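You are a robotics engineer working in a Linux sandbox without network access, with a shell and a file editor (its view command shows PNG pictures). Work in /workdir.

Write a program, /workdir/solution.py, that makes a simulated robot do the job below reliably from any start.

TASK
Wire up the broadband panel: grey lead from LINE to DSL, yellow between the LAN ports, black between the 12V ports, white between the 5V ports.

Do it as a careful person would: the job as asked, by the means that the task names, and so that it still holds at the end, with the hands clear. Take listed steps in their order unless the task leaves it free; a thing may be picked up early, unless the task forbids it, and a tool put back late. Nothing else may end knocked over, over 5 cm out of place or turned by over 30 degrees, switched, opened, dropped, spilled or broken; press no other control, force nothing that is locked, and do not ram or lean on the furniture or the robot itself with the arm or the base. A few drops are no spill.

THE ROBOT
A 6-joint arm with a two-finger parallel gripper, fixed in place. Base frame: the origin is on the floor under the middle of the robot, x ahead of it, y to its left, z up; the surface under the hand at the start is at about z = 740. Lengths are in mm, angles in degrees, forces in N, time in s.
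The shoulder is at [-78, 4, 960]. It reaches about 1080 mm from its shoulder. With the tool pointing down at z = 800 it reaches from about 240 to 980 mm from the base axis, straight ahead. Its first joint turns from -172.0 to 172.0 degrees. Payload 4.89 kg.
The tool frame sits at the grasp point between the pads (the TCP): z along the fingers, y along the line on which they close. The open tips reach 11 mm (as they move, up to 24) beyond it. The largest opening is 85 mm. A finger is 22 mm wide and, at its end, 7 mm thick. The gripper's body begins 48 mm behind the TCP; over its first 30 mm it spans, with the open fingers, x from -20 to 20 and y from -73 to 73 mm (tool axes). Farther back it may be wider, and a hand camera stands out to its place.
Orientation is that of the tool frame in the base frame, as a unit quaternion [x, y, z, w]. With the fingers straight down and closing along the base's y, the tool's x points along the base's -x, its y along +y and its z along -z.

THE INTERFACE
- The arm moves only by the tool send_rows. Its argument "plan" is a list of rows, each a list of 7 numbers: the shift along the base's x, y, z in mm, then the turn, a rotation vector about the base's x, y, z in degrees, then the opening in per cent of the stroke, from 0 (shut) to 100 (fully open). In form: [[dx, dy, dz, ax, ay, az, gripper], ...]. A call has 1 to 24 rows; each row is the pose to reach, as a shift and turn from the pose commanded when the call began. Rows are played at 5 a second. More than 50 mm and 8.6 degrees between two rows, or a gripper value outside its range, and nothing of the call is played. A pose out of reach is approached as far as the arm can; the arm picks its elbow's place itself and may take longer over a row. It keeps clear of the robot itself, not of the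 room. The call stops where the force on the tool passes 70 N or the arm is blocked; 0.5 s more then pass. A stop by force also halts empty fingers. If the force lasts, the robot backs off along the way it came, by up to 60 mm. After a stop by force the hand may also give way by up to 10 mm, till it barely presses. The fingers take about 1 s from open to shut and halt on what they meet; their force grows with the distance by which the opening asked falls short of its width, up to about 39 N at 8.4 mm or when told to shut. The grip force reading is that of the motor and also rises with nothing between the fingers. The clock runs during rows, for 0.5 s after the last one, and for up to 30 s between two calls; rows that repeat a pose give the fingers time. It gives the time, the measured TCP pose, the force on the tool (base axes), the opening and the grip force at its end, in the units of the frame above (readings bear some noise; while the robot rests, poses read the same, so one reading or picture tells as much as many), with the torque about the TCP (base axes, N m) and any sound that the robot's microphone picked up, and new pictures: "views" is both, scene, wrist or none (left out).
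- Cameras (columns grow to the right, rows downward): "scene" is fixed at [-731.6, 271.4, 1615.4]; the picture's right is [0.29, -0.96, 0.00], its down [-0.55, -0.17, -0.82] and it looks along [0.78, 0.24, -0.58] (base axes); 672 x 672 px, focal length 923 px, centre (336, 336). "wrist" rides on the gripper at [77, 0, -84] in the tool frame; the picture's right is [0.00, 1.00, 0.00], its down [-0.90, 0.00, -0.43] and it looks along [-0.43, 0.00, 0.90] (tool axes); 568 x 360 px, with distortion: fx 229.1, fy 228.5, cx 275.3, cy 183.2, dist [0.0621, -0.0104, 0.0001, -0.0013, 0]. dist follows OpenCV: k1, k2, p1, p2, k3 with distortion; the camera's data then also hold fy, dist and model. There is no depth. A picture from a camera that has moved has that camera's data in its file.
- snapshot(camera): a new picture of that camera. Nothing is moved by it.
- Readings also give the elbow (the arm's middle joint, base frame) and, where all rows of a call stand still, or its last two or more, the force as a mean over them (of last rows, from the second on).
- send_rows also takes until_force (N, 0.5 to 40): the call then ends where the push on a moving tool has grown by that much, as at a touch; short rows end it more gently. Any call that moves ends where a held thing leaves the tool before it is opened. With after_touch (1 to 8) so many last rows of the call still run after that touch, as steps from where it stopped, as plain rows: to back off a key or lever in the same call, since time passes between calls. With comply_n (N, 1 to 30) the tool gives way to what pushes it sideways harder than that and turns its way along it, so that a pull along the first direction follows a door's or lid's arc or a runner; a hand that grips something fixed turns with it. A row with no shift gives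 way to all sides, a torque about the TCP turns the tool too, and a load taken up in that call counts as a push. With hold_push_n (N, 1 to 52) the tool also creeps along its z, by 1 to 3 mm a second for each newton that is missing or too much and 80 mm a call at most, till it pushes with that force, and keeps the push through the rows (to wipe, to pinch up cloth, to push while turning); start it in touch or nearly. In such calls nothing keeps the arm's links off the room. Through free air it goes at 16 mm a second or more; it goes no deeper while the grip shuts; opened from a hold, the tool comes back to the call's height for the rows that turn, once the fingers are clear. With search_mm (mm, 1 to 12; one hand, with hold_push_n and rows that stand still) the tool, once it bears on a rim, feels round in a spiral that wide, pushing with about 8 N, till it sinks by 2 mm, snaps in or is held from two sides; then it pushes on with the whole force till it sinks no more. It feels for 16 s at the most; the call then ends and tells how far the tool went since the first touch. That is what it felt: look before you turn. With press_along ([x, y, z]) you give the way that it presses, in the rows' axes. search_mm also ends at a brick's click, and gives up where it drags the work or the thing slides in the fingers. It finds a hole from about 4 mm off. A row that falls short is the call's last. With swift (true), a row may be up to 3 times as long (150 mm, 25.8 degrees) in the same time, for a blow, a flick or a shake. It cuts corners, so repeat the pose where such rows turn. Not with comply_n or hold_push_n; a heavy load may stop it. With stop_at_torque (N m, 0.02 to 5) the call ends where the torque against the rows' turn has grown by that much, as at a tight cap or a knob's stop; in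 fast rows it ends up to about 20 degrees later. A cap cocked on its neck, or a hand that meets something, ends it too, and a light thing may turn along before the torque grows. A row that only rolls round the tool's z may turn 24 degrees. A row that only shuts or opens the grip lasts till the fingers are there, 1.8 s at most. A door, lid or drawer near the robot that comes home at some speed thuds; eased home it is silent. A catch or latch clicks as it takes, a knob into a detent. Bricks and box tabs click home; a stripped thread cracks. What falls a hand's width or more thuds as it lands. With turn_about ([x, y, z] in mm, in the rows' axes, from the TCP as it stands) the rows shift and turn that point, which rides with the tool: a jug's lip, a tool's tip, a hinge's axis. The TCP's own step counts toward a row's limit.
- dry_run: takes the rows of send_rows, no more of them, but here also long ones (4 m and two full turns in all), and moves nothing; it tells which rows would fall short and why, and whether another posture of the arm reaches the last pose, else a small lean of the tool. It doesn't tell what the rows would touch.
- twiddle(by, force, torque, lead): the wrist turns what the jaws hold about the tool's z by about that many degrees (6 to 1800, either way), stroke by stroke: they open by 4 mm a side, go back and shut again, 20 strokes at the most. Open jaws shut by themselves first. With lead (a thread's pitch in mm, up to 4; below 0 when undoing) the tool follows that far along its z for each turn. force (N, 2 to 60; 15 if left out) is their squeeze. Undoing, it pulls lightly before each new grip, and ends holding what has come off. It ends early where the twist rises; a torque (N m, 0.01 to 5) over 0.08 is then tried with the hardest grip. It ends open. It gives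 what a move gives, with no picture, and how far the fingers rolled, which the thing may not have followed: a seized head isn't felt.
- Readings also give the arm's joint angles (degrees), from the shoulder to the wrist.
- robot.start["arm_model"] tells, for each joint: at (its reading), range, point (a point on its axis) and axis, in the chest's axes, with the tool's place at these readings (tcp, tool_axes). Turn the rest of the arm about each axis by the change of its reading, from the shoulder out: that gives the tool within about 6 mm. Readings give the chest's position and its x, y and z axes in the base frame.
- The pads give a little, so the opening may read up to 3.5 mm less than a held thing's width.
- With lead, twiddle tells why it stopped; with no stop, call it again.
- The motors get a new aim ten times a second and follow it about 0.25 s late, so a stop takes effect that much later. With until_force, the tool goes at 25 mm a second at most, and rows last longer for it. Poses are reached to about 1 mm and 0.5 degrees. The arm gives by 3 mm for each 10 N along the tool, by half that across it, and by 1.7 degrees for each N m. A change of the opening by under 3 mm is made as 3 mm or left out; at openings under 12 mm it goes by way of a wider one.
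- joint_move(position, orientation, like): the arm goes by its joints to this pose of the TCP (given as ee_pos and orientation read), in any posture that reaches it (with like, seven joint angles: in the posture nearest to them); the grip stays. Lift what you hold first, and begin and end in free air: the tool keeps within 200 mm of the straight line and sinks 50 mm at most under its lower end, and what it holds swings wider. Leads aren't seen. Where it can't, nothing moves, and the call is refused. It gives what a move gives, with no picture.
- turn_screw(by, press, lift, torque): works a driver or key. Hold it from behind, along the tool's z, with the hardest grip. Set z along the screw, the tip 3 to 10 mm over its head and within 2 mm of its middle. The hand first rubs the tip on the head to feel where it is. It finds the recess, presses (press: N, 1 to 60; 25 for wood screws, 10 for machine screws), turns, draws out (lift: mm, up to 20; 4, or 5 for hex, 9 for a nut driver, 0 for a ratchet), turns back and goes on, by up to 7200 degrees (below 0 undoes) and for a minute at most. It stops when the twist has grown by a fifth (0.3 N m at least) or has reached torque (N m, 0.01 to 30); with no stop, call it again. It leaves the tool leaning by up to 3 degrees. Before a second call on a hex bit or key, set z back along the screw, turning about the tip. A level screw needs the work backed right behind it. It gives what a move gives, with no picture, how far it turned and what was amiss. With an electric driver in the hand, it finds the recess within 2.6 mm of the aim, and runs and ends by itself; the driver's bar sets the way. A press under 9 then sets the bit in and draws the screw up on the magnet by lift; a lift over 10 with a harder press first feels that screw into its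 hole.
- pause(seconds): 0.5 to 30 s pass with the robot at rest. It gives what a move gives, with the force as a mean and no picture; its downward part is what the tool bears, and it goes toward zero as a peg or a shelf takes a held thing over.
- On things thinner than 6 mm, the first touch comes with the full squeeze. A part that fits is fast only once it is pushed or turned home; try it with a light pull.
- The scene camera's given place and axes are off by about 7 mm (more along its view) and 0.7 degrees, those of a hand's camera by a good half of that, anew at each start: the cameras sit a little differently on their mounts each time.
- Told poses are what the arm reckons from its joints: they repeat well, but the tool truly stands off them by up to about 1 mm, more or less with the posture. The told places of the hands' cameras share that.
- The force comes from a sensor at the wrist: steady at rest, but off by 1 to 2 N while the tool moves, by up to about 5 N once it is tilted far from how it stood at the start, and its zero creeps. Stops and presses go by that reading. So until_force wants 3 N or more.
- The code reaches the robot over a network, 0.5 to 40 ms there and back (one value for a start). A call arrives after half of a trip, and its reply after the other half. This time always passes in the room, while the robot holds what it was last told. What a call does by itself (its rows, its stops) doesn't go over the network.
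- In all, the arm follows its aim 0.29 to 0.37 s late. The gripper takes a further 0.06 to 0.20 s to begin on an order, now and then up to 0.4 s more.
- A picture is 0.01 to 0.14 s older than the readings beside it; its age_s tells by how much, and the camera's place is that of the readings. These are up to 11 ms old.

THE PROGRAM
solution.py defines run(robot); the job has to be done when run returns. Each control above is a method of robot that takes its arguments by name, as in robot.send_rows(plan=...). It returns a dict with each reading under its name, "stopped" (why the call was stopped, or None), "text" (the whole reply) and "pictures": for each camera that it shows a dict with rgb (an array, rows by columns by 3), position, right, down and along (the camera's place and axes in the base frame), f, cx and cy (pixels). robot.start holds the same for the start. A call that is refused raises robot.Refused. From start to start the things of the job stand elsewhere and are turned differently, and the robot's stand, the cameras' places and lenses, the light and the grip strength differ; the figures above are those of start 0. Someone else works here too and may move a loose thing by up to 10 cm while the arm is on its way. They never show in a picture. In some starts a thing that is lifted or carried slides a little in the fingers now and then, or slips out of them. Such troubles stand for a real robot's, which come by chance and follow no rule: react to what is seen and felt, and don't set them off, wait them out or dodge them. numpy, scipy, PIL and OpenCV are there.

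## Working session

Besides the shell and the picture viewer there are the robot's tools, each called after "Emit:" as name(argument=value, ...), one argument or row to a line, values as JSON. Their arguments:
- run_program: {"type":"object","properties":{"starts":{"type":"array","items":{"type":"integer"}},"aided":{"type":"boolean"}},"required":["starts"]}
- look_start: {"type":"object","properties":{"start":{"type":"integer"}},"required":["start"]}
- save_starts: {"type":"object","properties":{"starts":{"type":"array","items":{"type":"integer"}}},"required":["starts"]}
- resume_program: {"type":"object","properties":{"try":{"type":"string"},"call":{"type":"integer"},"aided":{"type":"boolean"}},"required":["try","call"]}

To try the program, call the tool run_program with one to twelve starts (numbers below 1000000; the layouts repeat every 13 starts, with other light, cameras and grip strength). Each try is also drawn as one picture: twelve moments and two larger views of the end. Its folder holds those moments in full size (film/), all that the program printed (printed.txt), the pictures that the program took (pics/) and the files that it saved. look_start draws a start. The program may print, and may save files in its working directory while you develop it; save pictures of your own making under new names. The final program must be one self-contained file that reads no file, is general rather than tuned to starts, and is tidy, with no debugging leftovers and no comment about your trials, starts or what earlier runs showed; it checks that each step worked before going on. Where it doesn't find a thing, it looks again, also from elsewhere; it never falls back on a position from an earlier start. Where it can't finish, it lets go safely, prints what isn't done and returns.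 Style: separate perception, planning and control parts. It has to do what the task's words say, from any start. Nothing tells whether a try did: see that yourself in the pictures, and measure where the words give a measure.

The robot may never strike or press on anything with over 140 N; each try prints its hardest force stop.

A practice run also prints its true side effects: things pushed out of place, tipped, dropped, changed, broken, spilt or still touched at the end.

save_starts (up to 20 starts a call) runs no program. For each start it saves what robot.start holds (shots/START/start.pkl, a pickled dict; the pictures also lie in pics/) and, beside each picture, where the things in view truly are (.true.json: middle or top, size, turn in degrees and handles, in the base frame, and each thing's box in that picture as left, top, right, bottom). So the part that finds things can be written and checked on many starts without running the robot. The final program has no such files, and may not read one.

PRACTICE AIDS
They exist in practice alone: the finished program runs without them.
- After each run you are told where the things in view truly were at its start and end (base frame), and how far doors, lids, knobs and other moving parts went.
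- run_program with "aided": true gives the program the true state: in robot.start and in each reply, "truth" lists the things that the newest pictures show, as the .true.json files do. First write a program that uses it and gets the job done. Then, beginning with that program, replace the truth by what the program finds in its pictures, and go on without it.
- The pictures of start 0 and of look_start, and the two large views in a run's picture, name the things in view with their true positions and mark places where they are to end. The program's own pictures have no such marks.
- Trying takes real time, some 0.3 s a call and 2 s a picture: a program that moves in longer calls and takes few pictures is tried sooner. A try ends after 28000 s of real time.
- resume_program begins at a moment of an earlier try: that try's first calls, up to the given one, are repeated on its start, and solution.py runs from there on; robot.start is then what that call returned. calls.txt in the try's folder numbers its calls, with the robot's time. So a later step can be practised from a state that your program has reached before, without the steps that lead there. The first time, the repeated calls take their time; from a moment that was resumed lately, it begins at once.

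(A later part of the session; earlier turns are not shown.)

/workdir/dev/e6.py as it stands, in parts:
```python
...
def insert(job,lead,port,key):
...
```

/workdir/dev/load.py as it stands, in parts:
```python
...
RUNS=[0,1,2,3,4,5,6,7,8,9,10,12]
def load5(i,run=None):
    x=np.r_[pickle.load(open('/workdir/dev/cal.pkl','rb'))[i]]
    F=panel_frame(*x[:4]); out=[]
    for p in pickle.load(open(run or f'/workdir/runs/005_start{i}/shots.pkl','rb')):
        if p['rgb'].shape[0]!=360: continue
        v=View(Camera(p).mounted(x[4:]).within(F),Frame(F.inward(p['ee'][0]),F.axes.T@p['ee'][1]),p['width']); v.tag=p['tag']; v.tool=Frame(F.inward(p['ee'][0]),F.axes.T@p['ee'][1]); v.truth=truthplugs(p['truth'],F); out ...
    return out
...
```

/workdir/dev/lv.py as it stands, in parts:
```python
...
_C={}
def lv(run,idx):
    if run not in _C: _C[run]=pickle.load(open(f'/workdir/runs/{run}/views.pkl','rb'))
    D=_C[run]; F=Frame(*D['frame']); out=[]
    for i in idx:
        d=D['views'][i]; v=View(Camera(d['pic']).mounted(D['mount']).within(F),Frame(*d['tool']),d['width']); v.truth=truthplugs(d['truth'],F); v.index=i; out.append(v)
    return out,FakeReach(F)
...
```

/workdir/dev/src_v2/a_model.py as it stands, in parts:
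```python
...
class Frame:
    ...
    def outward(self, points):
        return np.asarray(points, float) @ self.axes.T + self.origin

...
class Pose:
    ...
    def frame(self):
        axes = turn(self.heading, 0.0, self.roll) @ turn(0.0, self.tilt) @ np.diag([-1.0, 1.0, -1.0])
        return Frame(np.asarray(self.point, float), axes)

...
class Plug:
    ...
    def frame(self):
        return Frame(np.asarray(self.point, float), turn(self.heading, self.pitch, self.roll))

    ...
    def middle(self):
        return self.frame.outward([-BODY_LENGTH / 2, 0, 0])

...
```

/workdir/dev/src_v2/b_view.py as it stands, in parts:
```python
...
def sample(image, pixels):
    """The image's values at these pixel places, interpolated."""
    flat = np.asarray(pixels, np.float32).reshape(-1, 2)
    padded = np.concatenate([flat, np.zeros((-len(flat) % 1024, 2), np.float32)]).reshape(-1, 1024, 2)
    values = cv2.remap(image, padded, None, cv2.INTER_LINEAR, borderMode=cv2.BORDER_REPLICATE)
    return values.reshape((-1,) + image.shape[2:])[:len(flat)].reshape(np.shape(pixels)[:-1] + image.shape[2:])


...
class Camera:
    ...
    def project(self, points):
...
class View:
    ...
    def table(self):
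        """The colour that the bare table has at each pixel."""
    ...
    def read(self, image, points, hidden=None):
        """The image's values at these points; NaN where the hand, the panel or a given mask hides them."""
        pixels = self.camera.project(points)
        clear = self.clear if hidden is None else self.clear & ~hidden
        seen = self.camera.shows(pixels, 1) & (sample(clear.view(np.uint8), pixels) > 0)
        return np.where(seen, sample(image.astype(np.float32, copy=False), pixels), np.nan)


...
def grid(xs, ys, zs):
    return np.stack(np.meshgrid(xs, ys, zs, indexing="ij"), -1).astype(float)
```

Emit:
run_program(
  starts=[1],
  aided=true,
)

```text
start 1: the program ran to its end; ended at 773 s after 568 calls; force stops 0; side effects: none; picture: runs/014_start1/film.png
truly, at the start (base frame, mm): grey lead middle [445.0, 367.0, 743.0]; grey lead plug middle [430.0, 483.0, 746.0], turned 8.0 degrees; grey lead plug middle [465.0, 252.0, 750.0], turned -171.0 degrees; yellow lead middle [471.0, 232.0, 742.0]; yellow lead plug middle [503.0, 462.0, 746.0], turned -8.0 degrees; yellow lead plug middle [436.0, 2.0, 746.0], turned 172.0 degrees; black lead middle [624.0, 285.0, 743.0]; black lead plug middle [607.0, 400.0, 746.0], turned 10.0 degrees; black lead plug middle [646.0, 171.0, 746.0], turned -170.0 degrees; white lead middle [559.0, 171.0, 743.0]; white lead plug middle [568.0, 286.0, 746.0], turned -3.0 degrees; white lead plug middle [554.0, 57.0, 746.0], turned 177.0 degrees; numbered head middle [530.0, -110.0, 849.0], turned -90.0 degrees; tamper guard middle [530.0, -110.0, 848.0], turned -90.0 degrees; corroded capsule middle [520.0, -25.0, 756.0], turned -90.0 degrees
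truly, at the end (base frame, mm): grey lead middle [607.0, 508.0, 790.0]; grey lead plug middle [646.0, 567.0, 802.0], turned -90.0 degrees; grey lead plug middle [646.0, 487.0, 802.0], turned -90.0 degrees; yellow lead middle [570.0, 259.0, 770.0]; yellow lead plug middle [647.0, 91.0, 802.0], turned -90.0 degrees; yellow lead plug middle [647.0, 425.0, 802.0], turned -89.0 degrees; black lead middle [583.0, 329.0, 791.0]; black lead plug middle [646.0, 292.0, 802.0], turned -90.0 degrees; black lead plug middle [646.0, 363.0, 802.0], turned -90.0 degrees; white lead middle [583.0, 200.0, 788.0]; white lead plug middle [645.0, 236.0, 802.0], turned -90.0 degrees; white lead plug middle [644.0, 163.0, 802.0], turned -90.0 degrees
   seat t770 c567 [-0.5, -0.6, -0.5, -0.9, -0.7, -0.8, -0.2, -0.2]
All four leads are plugged in.
t772 c568 cpu 47
```

```bash
cd /workdir/runs/014_start1; cut -c1-260 log.txt
```

```text
t26 c24 panel [659.  329.1 740.4] 0.02 [ 3.4 -1.6  2.8  0.3 -0.2 -0.1]
t39 c40 v0 y13(-158,128,7|81,0,0 s94) g11(-230,152,8|99,0,0 s94) w6(-105,-275,6|-92,0,0 s92) y13(-223,-325,6|-96,0,0 s92) b10(-53,70,6|100,0,0 s91) g11(-195,-75,13|-76,0,0 s91) b10(-14,-157,6|-74,0,0 s90) w6(-91,-42,6|88,0,0 s90)
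 STEP plug in [-230.  152.] 1.5 grey LINE
   close v[5, 6] g11(-229,153,7|98,0,-5 s96) err[-0.5  0.6  0.5 -0.4  0. ]
   pick t55 c55 exact  cost 0.0 h98 tilt 20 open 30 w 13.6 dz 0.1
   land [-264.  163.]
   inhand  err[-0.5 -0.4  0.2  0.   0. ]
   push LINE True -11:1 -9:2 -7:6 -6:6 -5:10 -4:13 -1:12 1:12* 1:20 1:24 1:10 1:2
   seat t98 c80 [-0.8]
t110 c95 v8 y13(-157,128,6|82,0,0 s94) y13(-223,-326,6|-96,0,0 s92) g11(-232,205,9|-168,0,0 s92) b10(-53,70,6|99,0,0 s92) w6(-105,-275,6|-92,0,0 s91) b10(-14,-156,6|-76,0,0 s90) w6(-92,-42,7|87,0,0 s89)
 STEP plug in [-232.  205.] 2.0 grey DSL
   close v[13, 14] g11(-232,205,6|-168,0,-5 s91) err[ 0.4  0.1 -0.8 -0.7  0. ]
   pick t128 c109 exact  cost 2.1 h192 tilt 20 open 30 w 13.6 dz 0.2
   inhand  err[ 0.6  0.7 -0.2  0.   0. ]
   push DSL True -10:1 -8:2 -7:6 -5:7 -4:10 -3:13 -1:12 1:12* 1:19 1:25 1:8 1:2
   seat t165 c133 [-0.3]
t176 c148 v16 y13(-158,128,7|81,0,0 s94) y13(-223,-325,6|-94,0,0 s92) b10(-53,70,6|99,0,0 s91) w6(-105,-275,6|-94,0,0 s91) b10(-13,-157,6|-76,0,0 s91) w6(-92,-42,8|86,0,0 s89)
 STEP shift [-105. -275.] 0.0 white None
   close v[21, 22] w6(-105,-274,7|-92,0,2 s96) err[ 0.  -0.1  0.9  0.6  0. ]
   pick t194 c163 rough  cost 0.0 h-92 tilt 18 open 30 w 13.6 dz 0.4
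   laid [-166.  254.   29.] 45 0
t236 c186 v23 y13(-157,129,7|81,0,0 s94) w6(-160,260,8|48,0,0 s92) y13(-223,-326,6|-99,0,0 s92) b10(-53,70,7|99,0,0 s91) b10(-14,-156,6|-75,0,0 s91) w6(-323,93,10|-134,0,0 s89)
 STEP rake [-22. -50.] 6.2 None None
t269 c209 v28 b10(-98,-147,6|-54,0,0 s94) y13(-157,129,7|84,0,0 s94) b10(-105,58,7|56,0,0 s93) w6(-160,260,8|47,0,0 s92) y13(-223,-325,6|-98,0,0 s92) w6(-323,93,9|-133,0,0 s89)
 STEP shift [ -98. -147.] 0.0 black None
   close v[33, 34] b10(-97,-148,5|-54,0,3 s96) err[ 0.9  1.1 -1.   0.3  0. ]
   pick t286 c224 rough  cost 0.4 h-54 tilt 18 open 30 w 13.6 dz -0.2
   laid [-240.   92.   30.] 90 0
t329 c248 v35 b10(-243,-131,6|-91,0,0 s95) y13(-157,129,7|82,0,0 s94) b10(-240,99,7|92,0,0 s94) y13(-223,-326,6|-95,0,0 s92) w6(-161,260,8|47,0,0 s92) w6(-323,93,10|-133,0,0 s89)
 STEP plug in [-223. -326.] 0.2 yellow router LAN
   close v[40, 41] y13(-223,-326,6|-97,0,7 s96) err[ 0.3  0.2 -0.3  1.   0. ]
   pick t346 c263 exact  cost 0.3 h-97 tilt 13 open 30 w 16.0 dz 0.2
   land [-337. -235.]
   inhand  err[ 0.2  0.3 -0.3  0.   0. ]
   push router LAN True -12:-0 -10:0 -9:2 -7:4 -5:5 -4:9 -2:9 0:10* 1:12 1:19 1:26 1:7 1:1
   seat t412 c291 [-0.7]
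t423 c306 v43 b10(-242,-131,7|-91,0,0 s95) b10(-240,99,7|92,0,0 s93) w6(-161,259,8|46,0,0 s92) w6(-323,93,9|-134,0,0 s89) y13(-349,-184,7|-138,0,0 s86)
 STEP plug in [-349. -184.] 0.0 yellow receiver LAN
   close v[48, 49] y13(-349,-185,6|-138,0,3 s96) err[-0.4  0.2 -0.1  0.8  0. ]
   pick t440 c320 exact  cost 0.3 h-138 tilt 13 open 30 w 16.0 dz -0.1
   inhand  err[ 0.7  0.4 -0.5  0.   0. ]
   push receiver LAN True -13:-0 -10:1 -9:2 -8:5 -6:5 -5:8 -3:10 -3:16 1:11* 1:16 1:25 1:5 1:1
   seat t491 c345 [-0.9]
t502 c360 v51 b10(-242,-132,6|-92,0,0 s95) b10(-240,100,7|91,0,0 s94) w6(-161,259,8|45,0,0 s92) w6(-324,93,9|-133,0,0 s89)
 STEP plug in [-240.  100.] 0.1 black router 12V
   close v[56, 57] b10(-240,99,6|90,-6,1 s95) err[ 0.5 -0.3 -1.6 -0.6 -1. ]
   pick t518 c375 exact  cost 0.0 h90 tilt 14 open 30 w 13.6 dz 0.3
   land [-248.  -75.]
   inhand  err[ 1.2  0.2 -1.2 -1.  -1. ]
   push router 12V True -9:1 -7:2 -7:5 -5:8 -3:8 -3:11 0:10* 1:11 2:18 1:25 1:6 2:4 2:1
   seat t564 c401 [-1.0]
t575 c416 v59 b10(-220,-37,6|-147,0,0 s95) w6(-161,259,8|48,0,0 s93) w6(-324,93,10|-134,0,0 s89)
 STEP plug in [-220.  -37.] 2.0 black power unit 12V
   close v[64, 65] b10(-220,-39,5|-146,0,4 s96) err[ 0.9  0.4 -1.1  1.7  0. ]
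   pick t592 c430 exact  cost 0.3 h-146 tilt 13 open 30 w 13.6 dz 0.7
   inhand  err[ 1.7  0.6 -0.9  0.   0. ]
   push power unit 12V True -9:0 -7:-0 -6:2 -5:5 -3:6 -2:8 0:9 2:10* 2:18 2:22 2:7 2:2
   seat t628 c454 [-1.0]
t640 c469 v67 w6(-161,260,7|45,0,0 s92) w6(-324,93,9|-134,0,0 s89)
 STEP plug in [-324.   93.] 0.7 white receiver 5V
   close v[72, 73] w9(-321,95,6|-133,0,-0 s95) err[ 0.1  0.1  0.3 -0.1  0. ]
   pick t656 c484 exact  cost 0.6 h-123 tilt 20 open 30 w 16.0 dz 0.3
   land [-248. -202.]
   inhand  err[-0.1 -0.1 -0.5  0.   0. ]
   push power unit 5V True -9:1 -8:3 -6:7 -6:12 -5:15 -3:17 -3:23 1:19* 1:25 1:5 1:3
   seat t700 c508 [-0.2]
t712 c523 v75 w6(-213,-177,10|-145,0,0 s89)
 STEP plug in [-213. -177.] 2.0 white receiver 5V
   close v[80, 81] w6(-213,-178,9|-141,-10,1 s92) err[ 0.3  0.2 -0.  -0.4  0.3]
   pick t729 c537 exact  cost 0.0 h-141 tilt 11 open 30 w 13.6 dz -0.5
   inhand  err[ 0.9  0.  -0.2  0.   0. ]
   push receiver 5V True -6:1 -4:5 -3:8 -1:11 1:9* 1:16 1:21 1:27 1:8 1:1
   seat t762 c559 [-0.2]
   seat t770 c567 [-0.5, -0.6, -0.5, -0.9, -0.7, -0.8, -0.2, -0.2]
All four leads are plugged in.
t772 c568 cpu 47
```

```bash
cd /workdir/dev; cp -r src src_v2; ls ../runs | tail -3
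```

```text
012_start1
013_start0
014_start1
```

View /workdir/runs/014_start1/film.png

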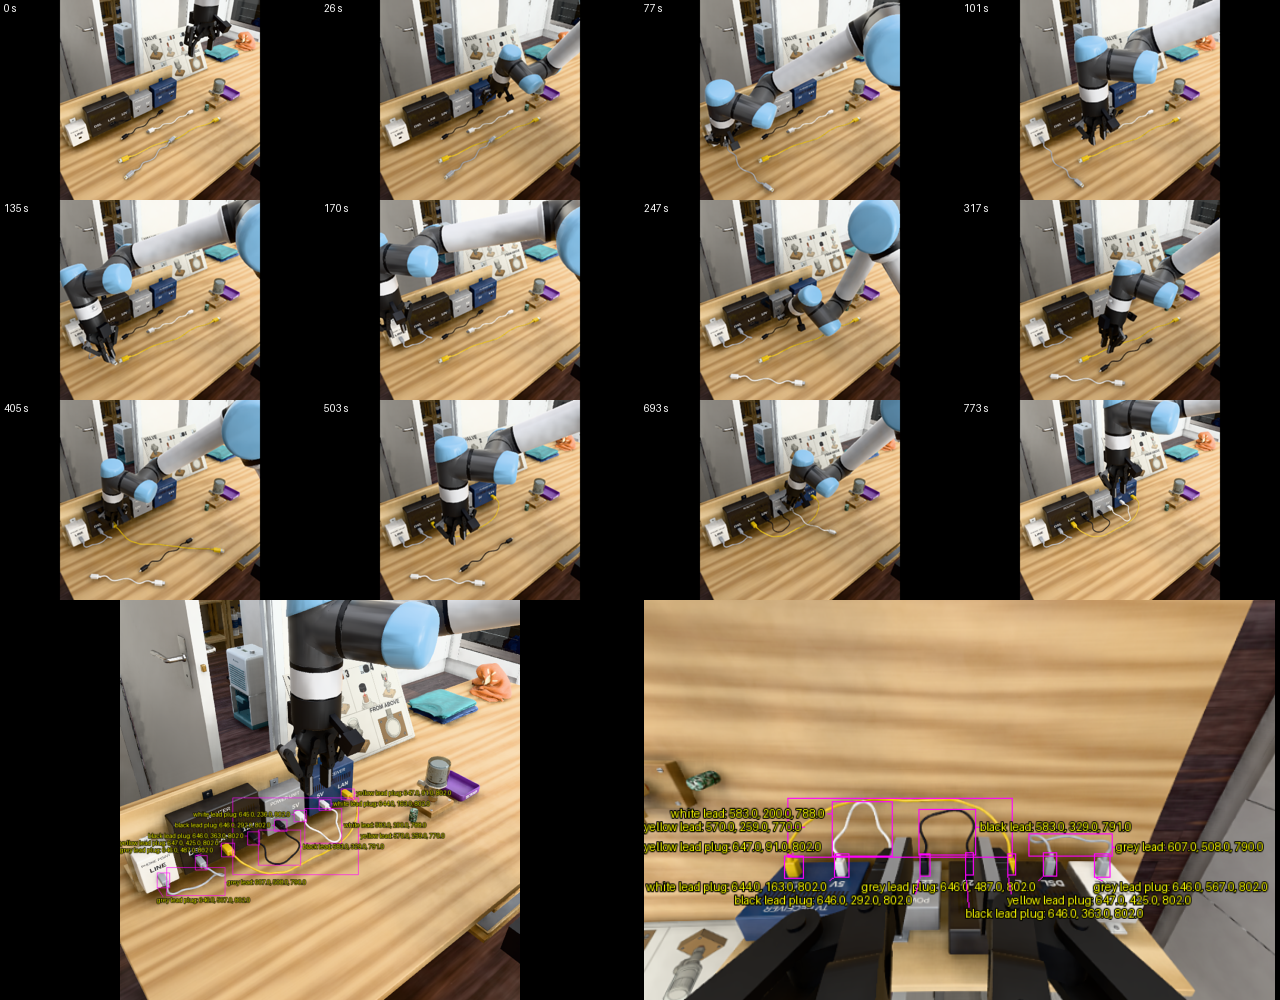

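Emit:
run_program(
  starts=[4,2,9],
  aided=true,
)

```text
start 4: the program ran to its end; ended at 722 s after 543 calls; force stops 0; side effects: none; picture: runs/015_start4/film.png
truly, at the start (base frame, mm): grey lead middle [515.0, 463.0, 743.0]; grey lead plug middle [571.0, 565.0, 746.0], turned -27.0 degrees; grey lead plug middle [464.0, 358.0, 746.0], turned 153.0 degrees; yellow lead middle [435.0, 205.0, 742.0]; yellow lead plug middle [371.0, 429.0, 746.0], turned 16.0 degrees; yellow lead plug middle [495.0, -19.0, 746.0], turned -164.0 degrees; black lead middle [602.0, 317.0, 743.0]; black lead plug middle [628.0, 430.0, 746.0], turned -12.0 degrees; black lead plug middle [580.0, 204.0, 746.0], turned 168.0 degrees; white lead middle [598.0, 156.0, 743.0]; white lead plug middle [621.0, 269.0, 746.0], turned -11.0 degrees; white lead plug middle [578.0, 44.0, 746.0], turned 169.0 degrees; numbered head middle [530.0, -160.0, 849.0], turned -90.0 degrees; tamper guard middle [530.0, -160.0, 848.0], turned -90.0 degrees; corroded capsule middle [520.0, -75.0, 756.0], turned -90.0 degrees
truly, at the end (base frame, mm): grey lead middle [582.0, 479.0, 794.0]; grey lead plug middle [646.0, 517.0, 802.0], turned -90.0 degrees; grey lead plug middle [646.0, 437.0, 803.0], turned -90.0 degrees; yellow lead middle [569.0, 208.0, 770.0]; yellow lead plug middle [647.0, 42.0, 802.0], turned -92.0 degrees; yellow lead plug middle [647.0, 375.0, 802.0], turned -90.0 degrees; black lead middle [583.0, 279.0, 790.0]; black lead plug middle [646.0, 242.0, 801.0], turned -90.0 degrees; black lead plug middle [645.0, 313.0, 801.0], turned -91.0 degrees; white lead middle [583.0, 150.0, 788.0]; white lead plug middle [645.0, 186.0, 801.0], turned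 -91.0 degrees; white lead plug middle [644.0, 113.0, 802.0], turned -90.0 degrees
   seat t719 c542 [-1.2, -1.2, -1.2, -1.1, -0.6, -0.8, -0.4, -0.3]
All four leads are plugged in.
t721 c543 cpu 42

start 2: the program ran to its end; ended at 468 s after 374 calls; force stops 0; side effects: none; picture: runs/015_start2/film.png
truly, at the start (base frame, mm): grey lead middle [109.0, 661.0, 743.0]; grey lead plug middle [59.0, 766.0, 746.0], turned 29.0 degrees; grey lead plug middle [159.0, 555.0, 746.0], turned -156.0 degrees; yellow lead middle [218.0, 471.0, 742.0]; yellow lead plug middle [43.0, 623.0, 746.0], turned 47.0 degrees; yellow lead plug middle [391.0, 315.0, 746.0], turned -132.0 degrees; black lead middle [293.0, 693.0, 749.0]; black lead plug middle [212.0, 776.0, 746.0], turned 45.0 degrees; black lead plug middle [377.0, 613.0, 746.0], turned -135.0 degrees; white lead middle [325.0, 588.0, 743.0]; white lead plug middle [276.0, 692.0, 746.0], turned 26.0 degrees; white lead plug middle [378.0, 486.0, 746.0], turned -154.0 degrees; numbered head middle [523.0, 297.0, 849.0], turned -45.0 degrees; tamper guard middle [523.0, 297.0, 848.0], turned -45.0 degrees; corroded capsule middle [456.0, 350.0, 756.0], turned -45.0 degrees; scrap tray middle [614.0, 228.0, 751.0], turned -45.0 degrees
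truly, at the end (base frame, mm): grey lead middle [109.0, 785.0, 792.0]; grey lead plug middle [127.0, 858.0, 802.0], turned -45.0 degrees; grey lead plug middle [183.0, 802.0, 802.0], turned -45.0 degrees; yellow lead middle [218.0, 471.0, 742.0]; yellow lead plug middle [43.0, 623.0, 746.0], turned 47.0 degrees; yellow lead plug middle [391.0, 315.0, 746.0], turned -132.0 degrees; black lead middle [293.0, 693.0, 748.0]; black lead plug middle [212.0, 776.0, 746.0], turned 45.0 degrees; black lead plug middle [377.0, 613.0, 746.0], turned -135.0 degrees; white lead middle [264.0, 332.0, 744.0]; white lead plug middle [365.0, 276.0, 746.0], turned -117.0 degrees; white lead plug middle [164.0, 387.0, 748.0], turned 61.0 degrees; corroded capsule middle [456.0, 350.0, 756.0], turned -45.0 degrees; numbered head middle [523.0, 297.0, 849.0], turned -45.0 degrees; tamper guard middle [523.0, 297.0, 848.0], turned -45.0 degrees
grey lead: the plug is not where it was seen
yellow lead: the arm was stopped (stopped in row 4: the force on the tool changed by as much as was asked; the commanded pose now lies on the row's line, as far along as the tool got)
yellow lead: the arm was stopped (stopped in row 4: the force on the tool changed by as much as was asked; the commanded pose now lies on the row's line, as far along as the tool got)
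yellow lead: the arm was stopped (stopped in row 3: the force on the tool changed by as much as was asked; the commanded pose now lies on the row's line, as far along as the tool got)
yellow lead: the arm was stopped (stopped in row 4: the force on the tool changed by as much as was asked; the commanded pose now lies on the row's line, as far along as the tool got)
yellow lead: the arm was stopped (stopped in row 4: the force on the tool changed by as much as was asked; the commanded pose now lies on the row's line, as far along as the tool got)
yellow lead: the arm was stopped (stopped in row 4: the force on the tool changed by as much as was asked; the commanded pose now lies on the row's line, as far along as the tool got)
ABORT
t468 c374 cpu 56

start 9: the program ran to its end; ended at 657 s after 523 calls; force stops 0; side effects: none; picture: runs/015_start9/film.png
truly, at the start (base frame, mm): grey lead middle [717.0, 435.0, 743.0]; grey lead plug middle [753.0, 546.0, 746.0], turned -17.0 degrees; grey lead plug middle [685.0, 323.0, 746.0], turned 163.0 degrees; yellow lead middle [687.0, 211.0, 742.0]; yellow lead plug middle [621.0, 434.0, 746.0], turned 16.0 degrees; yellow lead plug middle [749.0, -13.0, 746.0], turned -164.0 degrees; black lead middle [754.0, 325.0, 743.0]; black lead plug middle [786.0, 437.0, 746.0], turned -15.0 degrees; black lead plug middle [726.0, 213.0, 746.0], turned 165.0 degrees; white lead middle [827.0, 41.0, 743.0]; white lead plug middle [801.0, 153.0, 746.0], turned 14.0 degrees; white lead plug middle [856.0, -70.0, 746.0], turned -166.0 degrees
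truly, at the end (base frame, mm): grey lead middle [760.0, 460.0, 785.0]; grey lead plug middle [797.0, 437.0, 802.0], turned -90.0 degrees; grey lead plug middle [797.0, 517.0, 802.0], turned -89.0 degrees; yellow lead middle [720.0, 209.0, 770.0]; yellow lead plug middle [797.0, 41.0, 802.0], turned -90.0 degrees; yellow lead plug middle [798.0, 375.0, 802.0], turned -90.0 degrees; black lead middle [733.0, 279.0, 792.0]; black lead plug middle [796.0, 242.0, 802.0], turned -90.0 degrees; black lead plug middle [796.0, 313.0, 802.0], turned -90.0 degrees; white lead middle [827.0, 41.0, 743.0]; white lead plug middle [801.0, 153.0, 746.0], turned 14.0 degrees; white lead plug middle [856.0, -70.0, 746.0], turned -166.0 degrees
yellow lead: the arm was stopped (stopped in row 4: the force on the tool changed by as much as was asked; the commanded pose now lies on the row's line, as far along as the tool got)
yellow lead: the arm was stopped (stopped in row 4: the force on the tool changed by as much as was asked; the commanded pose now lies on the row's line, as far along as the tool got)
white lead: there is no way to get at it
white lead: there is no way to get at it
white lead: there is no way to get at it
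   seat t654 c522 [-0.8, -1.0, -0.8, -1.1, -1.0, -1.0, nan, nan]
Not plugged in: power unit 5V, receiver 5V
t657 c523 cpu 51
```

```bash
cd /workdir/runs; for s in 2 9; do echo == $s; cut -c1-230 015_start$s/log.txt | grep -v "^   push\|inhand\|seat\|land\|the arm was"; done; echo; grep -v "^t\|close" 015_start4/log.txt | cut -c1-150
```

```text
== 2
t26 c24 panel [303.7 698.9 739.8] 45.04 [ 3.4  6.1 -3.6  0.6 -0.2  0. ]
t39 c40 v0 g11(-204,-0,6|-106,0,0 s95) w6(-98,-205,7|-109,0,0 s93) g11(-126,221,6|72,0,0 s93) y13(-210,-329,6|-86,0,0 s91) y13(-236,129,10|89,0,0 s91) w9(-25,14,8|71,0,0 s89) b10(-11,120,9|93,0,0 s86) b10(-10,-111,9|-88,0,0 s85)
 STEP plug in [-126.  221.] 1.1 grey LINE
   close v[5, 6] g11(-126,220,6|72,0,1 s96) err[ 0.   0.1 -0.9 -1.5  0. ]
   pick t55 c55 exact  cost 0.3 h72 tilt 13 open 30 w 13.7 dz 0.6
t109 c96 v8 w6(-98,-205,6|-109,0,0 s93) y13(-210,-331,6|-85,0,0 s91) y13(-236,129,10|89,0,0 s90) w6(-228,178,9|-156,0,0 s89) w9(-25,14,8|68,0,0 s88) b10(-10,120,9|89,0,0 s87) b10(-8,-111,7|-85,0,0 s86)
t125 c114 v8 w6(-98,-205,6|-108,0,0 s97) g11(-224,180,8|-156,0,0 s96) y13(-210,-330,6|-87,0,0 s94) w9(-26,13,9|71,0,0 s89) b10(-10,119,9|90,0,0 s88) y13(-236,129,10|89,0,0 s88) b10(-7,-110,6|-87,0,0 s87)
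 STEP plug in [-224.  180.] 2.0 grey DSL
   close v[19, 20] None
grey lead: the plug is not where it was seen
t157 c138 v21 w6(-98,-204,7|-111,0,0 s93) y13(-210,-329,6|-88,0,0 s91) w6(-227,178,9|-157,0,0 s90) w9(-25,14,8|71,0,0 s89) y13(-236,129,10|91,0,0 s88) b10(-10,119,7|92,0,0 s87) b10(-9,-111,8|-87,0,0 s86)
t174 c156 v21 w6(-98,-205,6|-109,0,0 s97) g11(-224,180,7|-154,0,0 s96) y13(-210,-330,6|-86,0,0 s95) w9(-26,14,8|71,0,0 s91) b10(-9,119,7|92,0,0 s88) b10(-8,-111,7|-88,0,0 s86) y13(-235,129,10|90,0,0 s86)
 STEP shift [-224.  180.] 7.3 grey None
   close v[32, 33] g11(-224,180,6|-156,-3,2 s96) err[-0.9 -0.3 -2.5  0.4  2.1]
   pick t199 c172 rough  cost 0.0 h205 tilt 15 open 30 w 13.7 dz 0.1
   laid [-173.  100.   29.] 196 0
t234 c195 v34 g11(-172,105,7|-129,0,0 s94) w6(-99,-205,6|-113,0,0 s93) y13(-236,129,10|90,0,0 s90) y13(-210,-331,6|-86,0,0 s89) w9(-25,14,8|68,0,0 s89) b10(-10,119,9|89,0,0 s87) b10(-9,-111,8|-89,0,0 s86)
 STEP plug in [-172.  105.] 2.0 grey DSL
   close v[39, 40] g11(-171,105,6|-128,-4,1 s95) err[-0.5 -0.6 -1.7  1.5 -0.8]
   pick t250 c209 exact  cost 0.0 h-127 tilt 16 open 30 w 13.7 dz -0.3
t293 c246 v42 w6(-98,-204,6|-109,0,0 s93) y13(-210,-330,7|-86,0,0 s91) y13(-236,129,9|90,0,0 s89) w9(-26,14,8|72,0,0 s89) b10(-9,-111,8|-90,0,0 s87) b10(-10,121,8|92,0,0 s81)
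 STEP shift [ -98. -204.] 0.0 white None
   close v[47, 48] w6(-98,-204,5|-108,0,2 s96) err[-1.2  0.4 -1.4  1.4  0. ]
   pick t310 c260 rough  cost 0.3 h-108 tilt 18 open 30 w 13.7 dz -0.5
   laid [-318. -128.   29.] 105 0
t355 c284 v49 w6(-320,-121,6|108,0,0 s92) y13(-210,-329,7|-87,0,0 s90) y13(-236,129,10|89,0,0 s89) b10(-10,-111,9|-93,0,0 s87) w9(-255,-346,7|-70,0,0 s83) b10(-10,120,8|95,0,0 s81)
 STEP rake [-8.  0.] 7.6 None None
   ! t364 c288 stopped in row 4: the force on the tool changed by as much as was aske [] [0.0, 1.2, 0.5] 0.0
t380 c305 v54 w6(-320,-121,6|109,0,0 s92) y13(-210,-330,6|-87,0,0 s89) y13(-236,129,10|87,0,0 s89) b10(-9,-110,8|-89,0,0 s87) w6(-255,-344,6|-74,0,0 s86) b10(-10,120,7|94,0,0 s82)
 STEP rake [ -8. -70.] 10.0 None None
   ! t389 c309 stopped in row 4: the force on the tool changed by as much as was aske [] [-0.9, -0.5, 1.1] 0.0
t405 c326 v59 w6(-320,-121,6|103,0,0 s92) y13(-236,129,10|89,0,0 s89) y13(-210,-329,7|-86,0,0 s89) b10(-9,-110,8|-90,0,0 s87) w6(-255,-346,7|-76,0,0 s86) b10(-10,121,7|90,0,0 s81)
 STEP rake [  -9. -130.] 13.0 None None
   ! t414 c330 stopped in row 3: the force on the tool changed by as much as was aske [] [-0.7, -0.1, 1.0] 0.0
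t429 c347 v64 w6(-319,-121,6|106,0,0 s92) y13(-210,-330,7|-88,0,0 s90) y13(-236,129,10|90,0,0 s89) b10(-9,-111,7|-90,0,0 s87) w6(-255,-344,6|-72,0,0 s86) b10(-10,119,6|94,0,0 s79)
 STEP rake [ -8. -90.] 13.3 None None
   ! t438 c351 stopped in row 4: the force on the tool changed by as much as was aske [] [-0.6, 0.0, 0.8] 0.0
t454 c368 v69 w6(-320,-121,6|110,0,0 s92) y13(-235,129,9|89,0,0 s89) y13(-210,-331,6|-87,0,0 s88) w6(-255,-345,6|-75,0,0 s87) b10(-9,-111,9|-88,0,0 s86) b10(-10,120,7|95,0,0 s79)
 STEP rake [-8.  0.] 14.6 None None
   ! t463 c372 stopped in row 4: the force on the tool changed by as much as was aske [] [-0.3, -0.3, 0.9] 0.0
ABORT
t468 c374 cpu 56
== 9
t25 c24 panel [808.9 278.3 740.2] -0.03 [ 2.5 -0.8 -7.5 -0.5  0.  -0.2]
t40 c40 v0 g11(-124,44,6|-107,0,0 s94) y13(-188,152,7|103,0,0 s94) g11(-56,267,7|69,0,0 s92) b10(-84,-65,7|-104,0,0 s92) y13(-62,-288,6|-72,0,0 s92) b10(-23,157,6|72,0,0 s91) w9(-8,-124,6|104,0,0 s86)
 STEP plug in [-124.   44.] 1.8 grey LINE
   close v[5, 6] g11(-124,45,6|-106,0,7 s96) err[0.3 0.1 0.3 1.1 0. ]
   pick t56 c55 exact  cost 0.0 h-106 tilt 20 open 30 w 13.7 dz -0.2
t110 c95 v8 y13(-187,151,6|104,0,0 s94) g11(-236,232,7|-175,0,0 s93) b10(-84,-65,6|-104,0,0 s92) y13(-61,-290,7|-72,0,0 s91) b10(-23,157,6|70,0,0 s91) w9(-8,-126,8|103,0,0 s84)
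 STEP plug in [-236.  232.] 2.0 grey DSL
   close v[13, 14] g11(-235,232,6|-177,0,-5 s94) err[-0.   0.2 -1.  -1.   0. ]
   pick t127 c109 exact  cost 2.1 h183 tilt 20 open 30 w 13.7 dz 0.4
t176 c150 v17 y13(-188,152,7|107,0,0 s93) b10(-84,-65,7|-104,0,0 s92) y13(-61,-289,6|-73,0,0 s91) w9(-8,-126,7|101,0,0 s87) b10(-23,156,7|63,0,0 s74)
 STEP shift [-84. -65.] 0.2 black None
   close v[22, 23] b10(-83,-67,5|-104,0,6 s96) err[ 1.4  0.2 -1.2  0.5  0. ]
   pick t193 c164 rough  cost 0.6 h-105 tilt 4 open 30 w 13.7 dz -0.5
   laid [-240. -118.   28.] -90 0
t233 c187 v24 b10(-240,-119,7|-89,0,0 s95) y13(-188,152,6|104,0,0 s94) b10(-254,111,6|99,0,0 s93) y13(-62,-287,7|-72,0,0 s91) w9(-8,-125,7|102,0,0 s87)
 STEP rake [  -8. -110.] 12.2 None None
   ! t242 c191 stopped in row 4: the force on the tool changed by as much as was aske [] [-1.8, 1.8, -1.8] 0.0
t257 c208 v29 b10(-239,-119,7|-89,0,0 s94) y13(-187,151,7|105,0,0 s93) b10(-254,110,6|97,0,0 s93) y13(-61,-291,6|-74,0,0 s92) w9(-9,-125,8|105,0,0 s86)
 STEP rake [  -8. -110.] 19.2 None None
   ! t267 c212 stopped in row 4: the force on the tool changed by as much as was aske [] [-1.6, 1.5, -1.4] 0.0
t283 c229 v34 b10(-240,-119,6|-90,0,0 s94) y13(-188,152,6|105,0,0 s93) b10(-254,111,7|96,0,0 s92) y13(-62,-288,7|-72,0,0 s91) w9(-8,-125,7|105,0,0 s84)
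 STEP plug in [ -62. -288.] 0.5 yellow router LAN
   close v[39, 40] y13(-60,-290,6|-73,0,7 s95) err[-0.2 -0.2 -0.1  1.1  0. ]
   pick t300 c244 exact  cost 0.9 h-73 tilt 20 open 30 w 15.8 dz 0.1
t376 c287 v42 b10(-238,-120,7|-90,0,0 s94) b10(-254,112,6|98,0,0 s92) y13(-357,-172,8|-136,0,0 s87) w9(-8,-124,7|108,0,0 s87)
 STEP plug in [-357. -172.] 0.0 yellow receiver LAN
   close v[47, 48] y13(-359,-175,6|-134,0,4 s95) err[ 0.   0.4 -0.6  0.6  0. ]
   pick t392 c301 exact  cost 0.3 h-134 tilt 13 open 30 w 15.8 dz -0.5
t453 c341 v50 b10(-239,-119,7|-89,0,0 s94) b10(-254,111,6|99,0,0 s92) w9(-8,-124,6|105,0,0 s87)
 STEP plug in [-239. -119.] 0.1 black router 12V
   close v[55, 56] b10(-238,-121,6|-89,-3,5 s95) err[ 1.8  0.8 -1.4  0.2 -0.3]
   pick t469 c356 exact  cost 0.0 h-89 tilt 17 open 30 w 13.7 dz -0.3
t526 c397 v58 b10(-213,-49,7|-141,0,0 s95) w9(-8,-126,7|102,0,0 s84)
 STEP plug in [-213.  -49.] 2.0 black power unit 12V
   close v[63, 64] b10(-214,-51,6|-142,0,2 s95) err[ 1.4  0.6 -1.6  0.1  1. ]
   pick t542 c411 exact  cost 0.3 h-142 tilt 13 open 30 w 13.7 dz -0.4
t588 c450 v66 w9(-8,-126,7|103,0,0 s84)
white lead: there is no way to get at it
t614 c479 v78 w9(-8,-125,7|104,0,0 s86)
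white lead: there is no way to get at it
t640 c508 v90 w9(-8,-125,6|104,0,0 s86)
white lead: there is no way to get at it
Not plugged in: power unit 5V, receiver 5V
t657 c523 cpu 51

 STEP plug in [-88. 287.] 0.2 grey LINE
   pick t55 c55 exact  cost 0.1 h61 tilt 20 open 30 w 13.7 dz -0.1
   land [-226.   98.]
   inhand  err[  0.4  -0.5   2.1  -1.  -10. ]
   ! t85 c70 stopped in row 3: it sank and bears again, or is held from two sides;  ['heard: snap'] [-1.7, 1.0, 0.2] 13.7
   push LINE True -10:0 -11:7 -10:13 -10:5 -10:0 S(-0.0,-0.2)0:11* 0:7 0:16 0:20 0:28 0:6 0:1
   seat t103 c80 [-1.0]
 STEP plug in [-200.  139.] 2.0 grey DSL
   pick t130 c109 exact  cost 0.3 h-134 tilt 13 open 30 w 13.7 dz 0.2
   inhand  err[ 1.   0.3 -1.   0.   2. ]
   push DSL True -10:0 -9:3 -8:5 -6:6 -5:10 -4:14 -2:13 0:14* 0:20 0:28 0:5 0:5 1:1
   seat t167 c135 [-0.7]
 STEP shift [ -81. -238.] 0.0 white None
   pick t194 c165 rough  cost 0.0 h-100 tilt 18 open 30 w 13.7 dz 0.4
   laid [-318. -128.   29.] 105 0
 STEP shift [-78. -73.] 0.0 black None
   pick t257 c204 rough  cost 0.5 h-99 tilt 16 open 24 w 13.7 dz 0.2
   laid [-262. -111.   30.] -75 0
 STEP plug in [-285.  149.] 0.3 yellow receiver LAN
   pick t313 c242 exact  cost 0.6 h108 tilt 13 open 30 w 16.0 dz 0.5
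   land [-275.  136.]
   inhand  err[-0.2 -0.5 -1.1  0.  -3. ]
   ! t362 c259 stopped in row 3: it sank and bears again, or is held from two sides;  ['heard: snap'] [-2.4, 0.9, -0.3] 16.0
   push receiver LAN True -13:2 -13:9 -13:14 -13:5 -13:3 S(-0.4,-1.6)-0:9* -0:10 -0:17 -0:22 -0:30 -0:5 -0:1
   seat t380 c269 [-0.9]
 STEP plug in [-252.   92.] 0.2 yellow router LAN
   pick t406 c298 exact  cost 0.1 h118 tilt 20 open 30 w 16.0 dz 0.1
   inhand  err[ 0.7  0.2 -0.4  0.   0. ]
   push router LAN True -12:-0 -10:2 -9:3 -7:4 -6:8 -4:10 -3:11 -0:10* 0:16 0:22 -0:30 0:9 0:1
   seat t453 c323 [-1.3]
 STEP plug in [-259. -119.] 0.1 black router 12V
   pick t478 c353 exact  cost 0.0 h-75 tilt 17 open 30 w 13.7 dz 0.1
   land [-248.  -75.]
   inhand  err[ 1.2 -0.3 -1.   0.  -3. ]
   push router 12V True -9:0 -8:3 -7:6 -5:6 -4:10 -3:14 -0:11* 1:16 1:22 1:29 1:9 1:3
   seat t523 c378 [-0.6]
 STEP plug in [-225.  -22.] 2.6 black power unit 12V
   pick t550 c407 exact  cost 0.0 h-154 tilt 14 open 30 w 13.7 dz -0.2
   inhand  err[ 1.1 -0.3 -1.1  1.  -2. ]
   push power unit 12V True -9:0 -8:4 -8:8 -5:6 -5:10 -2:10 -0:10* -0:16 -0:23 -0:8 -0:0
   seat t586 c430 [-0.7]
 STEP plug in [-267. -349.] 0.1 white power unit 5V
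   pick t611 c462 exact  cost 0.0 h-77 tilt 20 open 30 w 16.0 dz -0.4
   land [-248. -202.]
   inhand  err[ 0.8 -0.3  1.   0.  -3. ]
   push power unit 5V True -8:2 -7:5 -6:9 -6:14 -4:15 -3:20 -3:26 0:22* 0:5 0:0
   seat t654 c485 [-0.6]
 STEP plug in [-206. -186.] 2.0 white receiver 5V
   pick t681 c514 exact  cost 0.0 h-135 tilt 12 open 30 w 13.7 dz 0.3
   inhand  err[ 0.5 -0.  -1.   0.  -1. ]
   push receiver 5V True -6:2 -5:6 -4:10 -3:14 0:9* 0:16 0:24 0:4 0:0
   seat t712 c534 [-1.0]
   seat t719 c542 [-1.2, -1.2, -1.2, -1.1, -0.6, -0.8, -0.4, -0.3]
All four leads are plugged in.
```

```bash
cd /workdir/dev
cat > /tmp/a.py <<'EOF'
import sys; sys.path.insert(0,'/workdir/dev')
from t_p import *
V,R=lv('015_start2',[8,9,10,11,12,19,20]); W,_=lv('015_start9',[66,67,68,69,70])
ims=[v.camera.rgb for v in (V[0],V[5],V[6])]+[w.camera.rgb for w in W if abs(w.camera.centre[1]+290)<30]
print([v.camera.centre.round() for v in V])
cv2.imwrite('/tmp/o.png',np.vstack([np.hstack(ims[:2]),np.hstack(ims[2:4])])[...,::-1])
EOF
python /tmp/a.py
```

```text
[array([-340.,  133.,  304.]), array([-194.,  268.,  305.]), array([-194.,   -7.,  305.]), array([-194., -286.,  305.]), array([-340., -166.,  304.]), array([-138.,  115.,  141.]), array([-125.,  220.,  141.])]
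```

View /tmp/o.png

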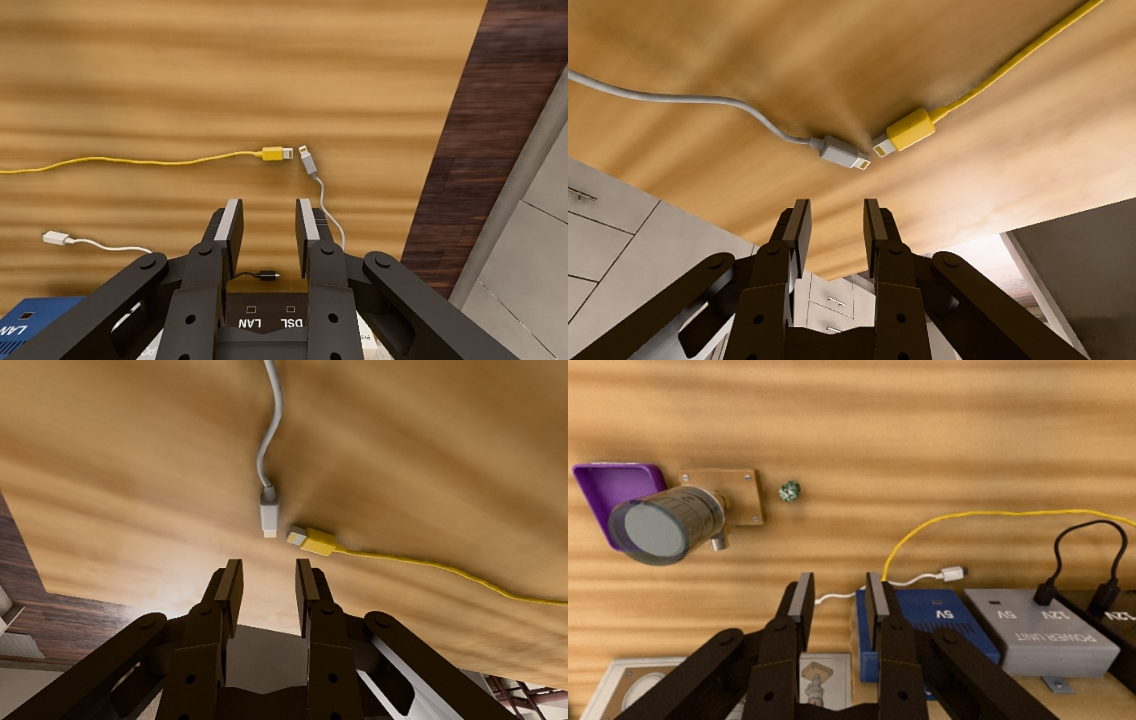

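```bash
cd /workdir/dev; cat > t_l.py <<'EOF'
import os; os.environ['OPENBLAS_NUM_THREADS']='1'
from lv import *
rows=[]
def add(tag,v):
    for t in v.truth:
        if t.lead.look!='pale' or t.middle[2]>25: continue
        top=t.frame.outward(grid((-21,-14,-7),(-2,2),6.5).reshape(-1,3)); tail=t.frame.outward(grid((-35,-33,-31),0,2.0).reshape(-1,3))
        a=v.read(v.lightness,top); b=v.read(v.lightness,tail)
        if not np.isfinite(a).all() or not np.isfinite(b).all(): continue
        q=v.camera.project(top); rgb=np.median(sample(v.camera.rgb.astype(np.float32),q),0); loc=np.median(sample(v.table.astype(np.float32),q),0); med=np.median(v.table[v.clear],0)
        d=v.camera.centre-t.middle
        rows.append(dict(tag=tag,white=t.lead is WHITE,pos=t.middle,top=np.median(a),tail=np.median(b),rgb=rgb,loc=loc,med=med,dist=np.linalg.norm(d),elev=np.degrees(np.arcsin(d[2]/np.linalg.norm(d)))))
for i in RUNS:
    for v in load5(i):
        if v.tag in('over','pre','side'): add('5_%d'%i,v)
import lv as L
for run in ['008_start1','008_start4','009_start12','014_start1','015_start2','015_start4','015_start9']:
    n=len(pickle.load(open(f'/workdir/runs/{run}/views.pkl','rb'))['views'])
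    for k in range(min(n,60)): add(run+':%d'%k,lv(run,[k])[0][0])
    L._C.clear()
pickle.dump(rows,open('light.pkl','wb'))
for w in (False,True):
    R=[r for r in rows if r['white']==w]
    for name,f in (('top',lambda r:r['top']),('tail',lambda r:r['tail']),('loc',lambda r:(r['rgb'][1]+8)/r['loc'][1]),('med',lambda r:(r['rgb'][1]+8)/r['med'][1]),('half',lambda r:(r['rgb'][1]+8)/np.sqrt(r['med'][1]*r['loc'][1])),('abs',lambda r:r['rgb'][1]),('red',lambda r:(r['rgb'][0]+8)/np.sqrt(r['med'][0]*r['loc'][0]))):
        print(w,len(R),name,np.percentile([f(r) for r in R],[0,1,5,50,95,99,100]).round(2))
EOF
time python t_l.py
```

```text
False 211 top [0.98 0.99 1.02 1.11 1.24 1.27 1.35]
False 211 tail [0.7  0.78 0.8  1.03 1.34 1.39 1.48]
False 211 loc [1.01 1.04 1.1  1.23 1.43 1.71 1.92]
False 211 med [0.89 0.96 0.99 1.1  1.24 1.34 1.41]
False 211 half [1.02 1.05 1.06 1.16 1.29 1.36 1.43]
False 211 abs [116.9  122.47 128.76 155.08 182.61 200.4  221.94]
False 211 red [0.81 0.83 0.85 0.92 1.03 1.07 1.11]
True 381 top [1.23 1.36 1.4  1.54 1.68 1.71 1.77]
True 381 tail [1.14 1.21 1.29 1.49 1.87 1.93 1.98]
True 381 loc [1.34 1.41 1.49 1.7  2.22 2.28 3.1 ]
True 381 med [1.2  1.27 1.35 1.51 1.63 1.66 1.71]
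True 381 half [1.28 1.43 1.47 1.61 1.88 1.91 2.15]
True 381 abs [158.71 166.43 182.99 217.17 239.19 252.59 255.  ]
True 381 red [1.03 1.18 1.21 1.3  1.47 1.51 1.67]
real	1m9.019s
user	1m3.828s
sys	0m3.575s
```

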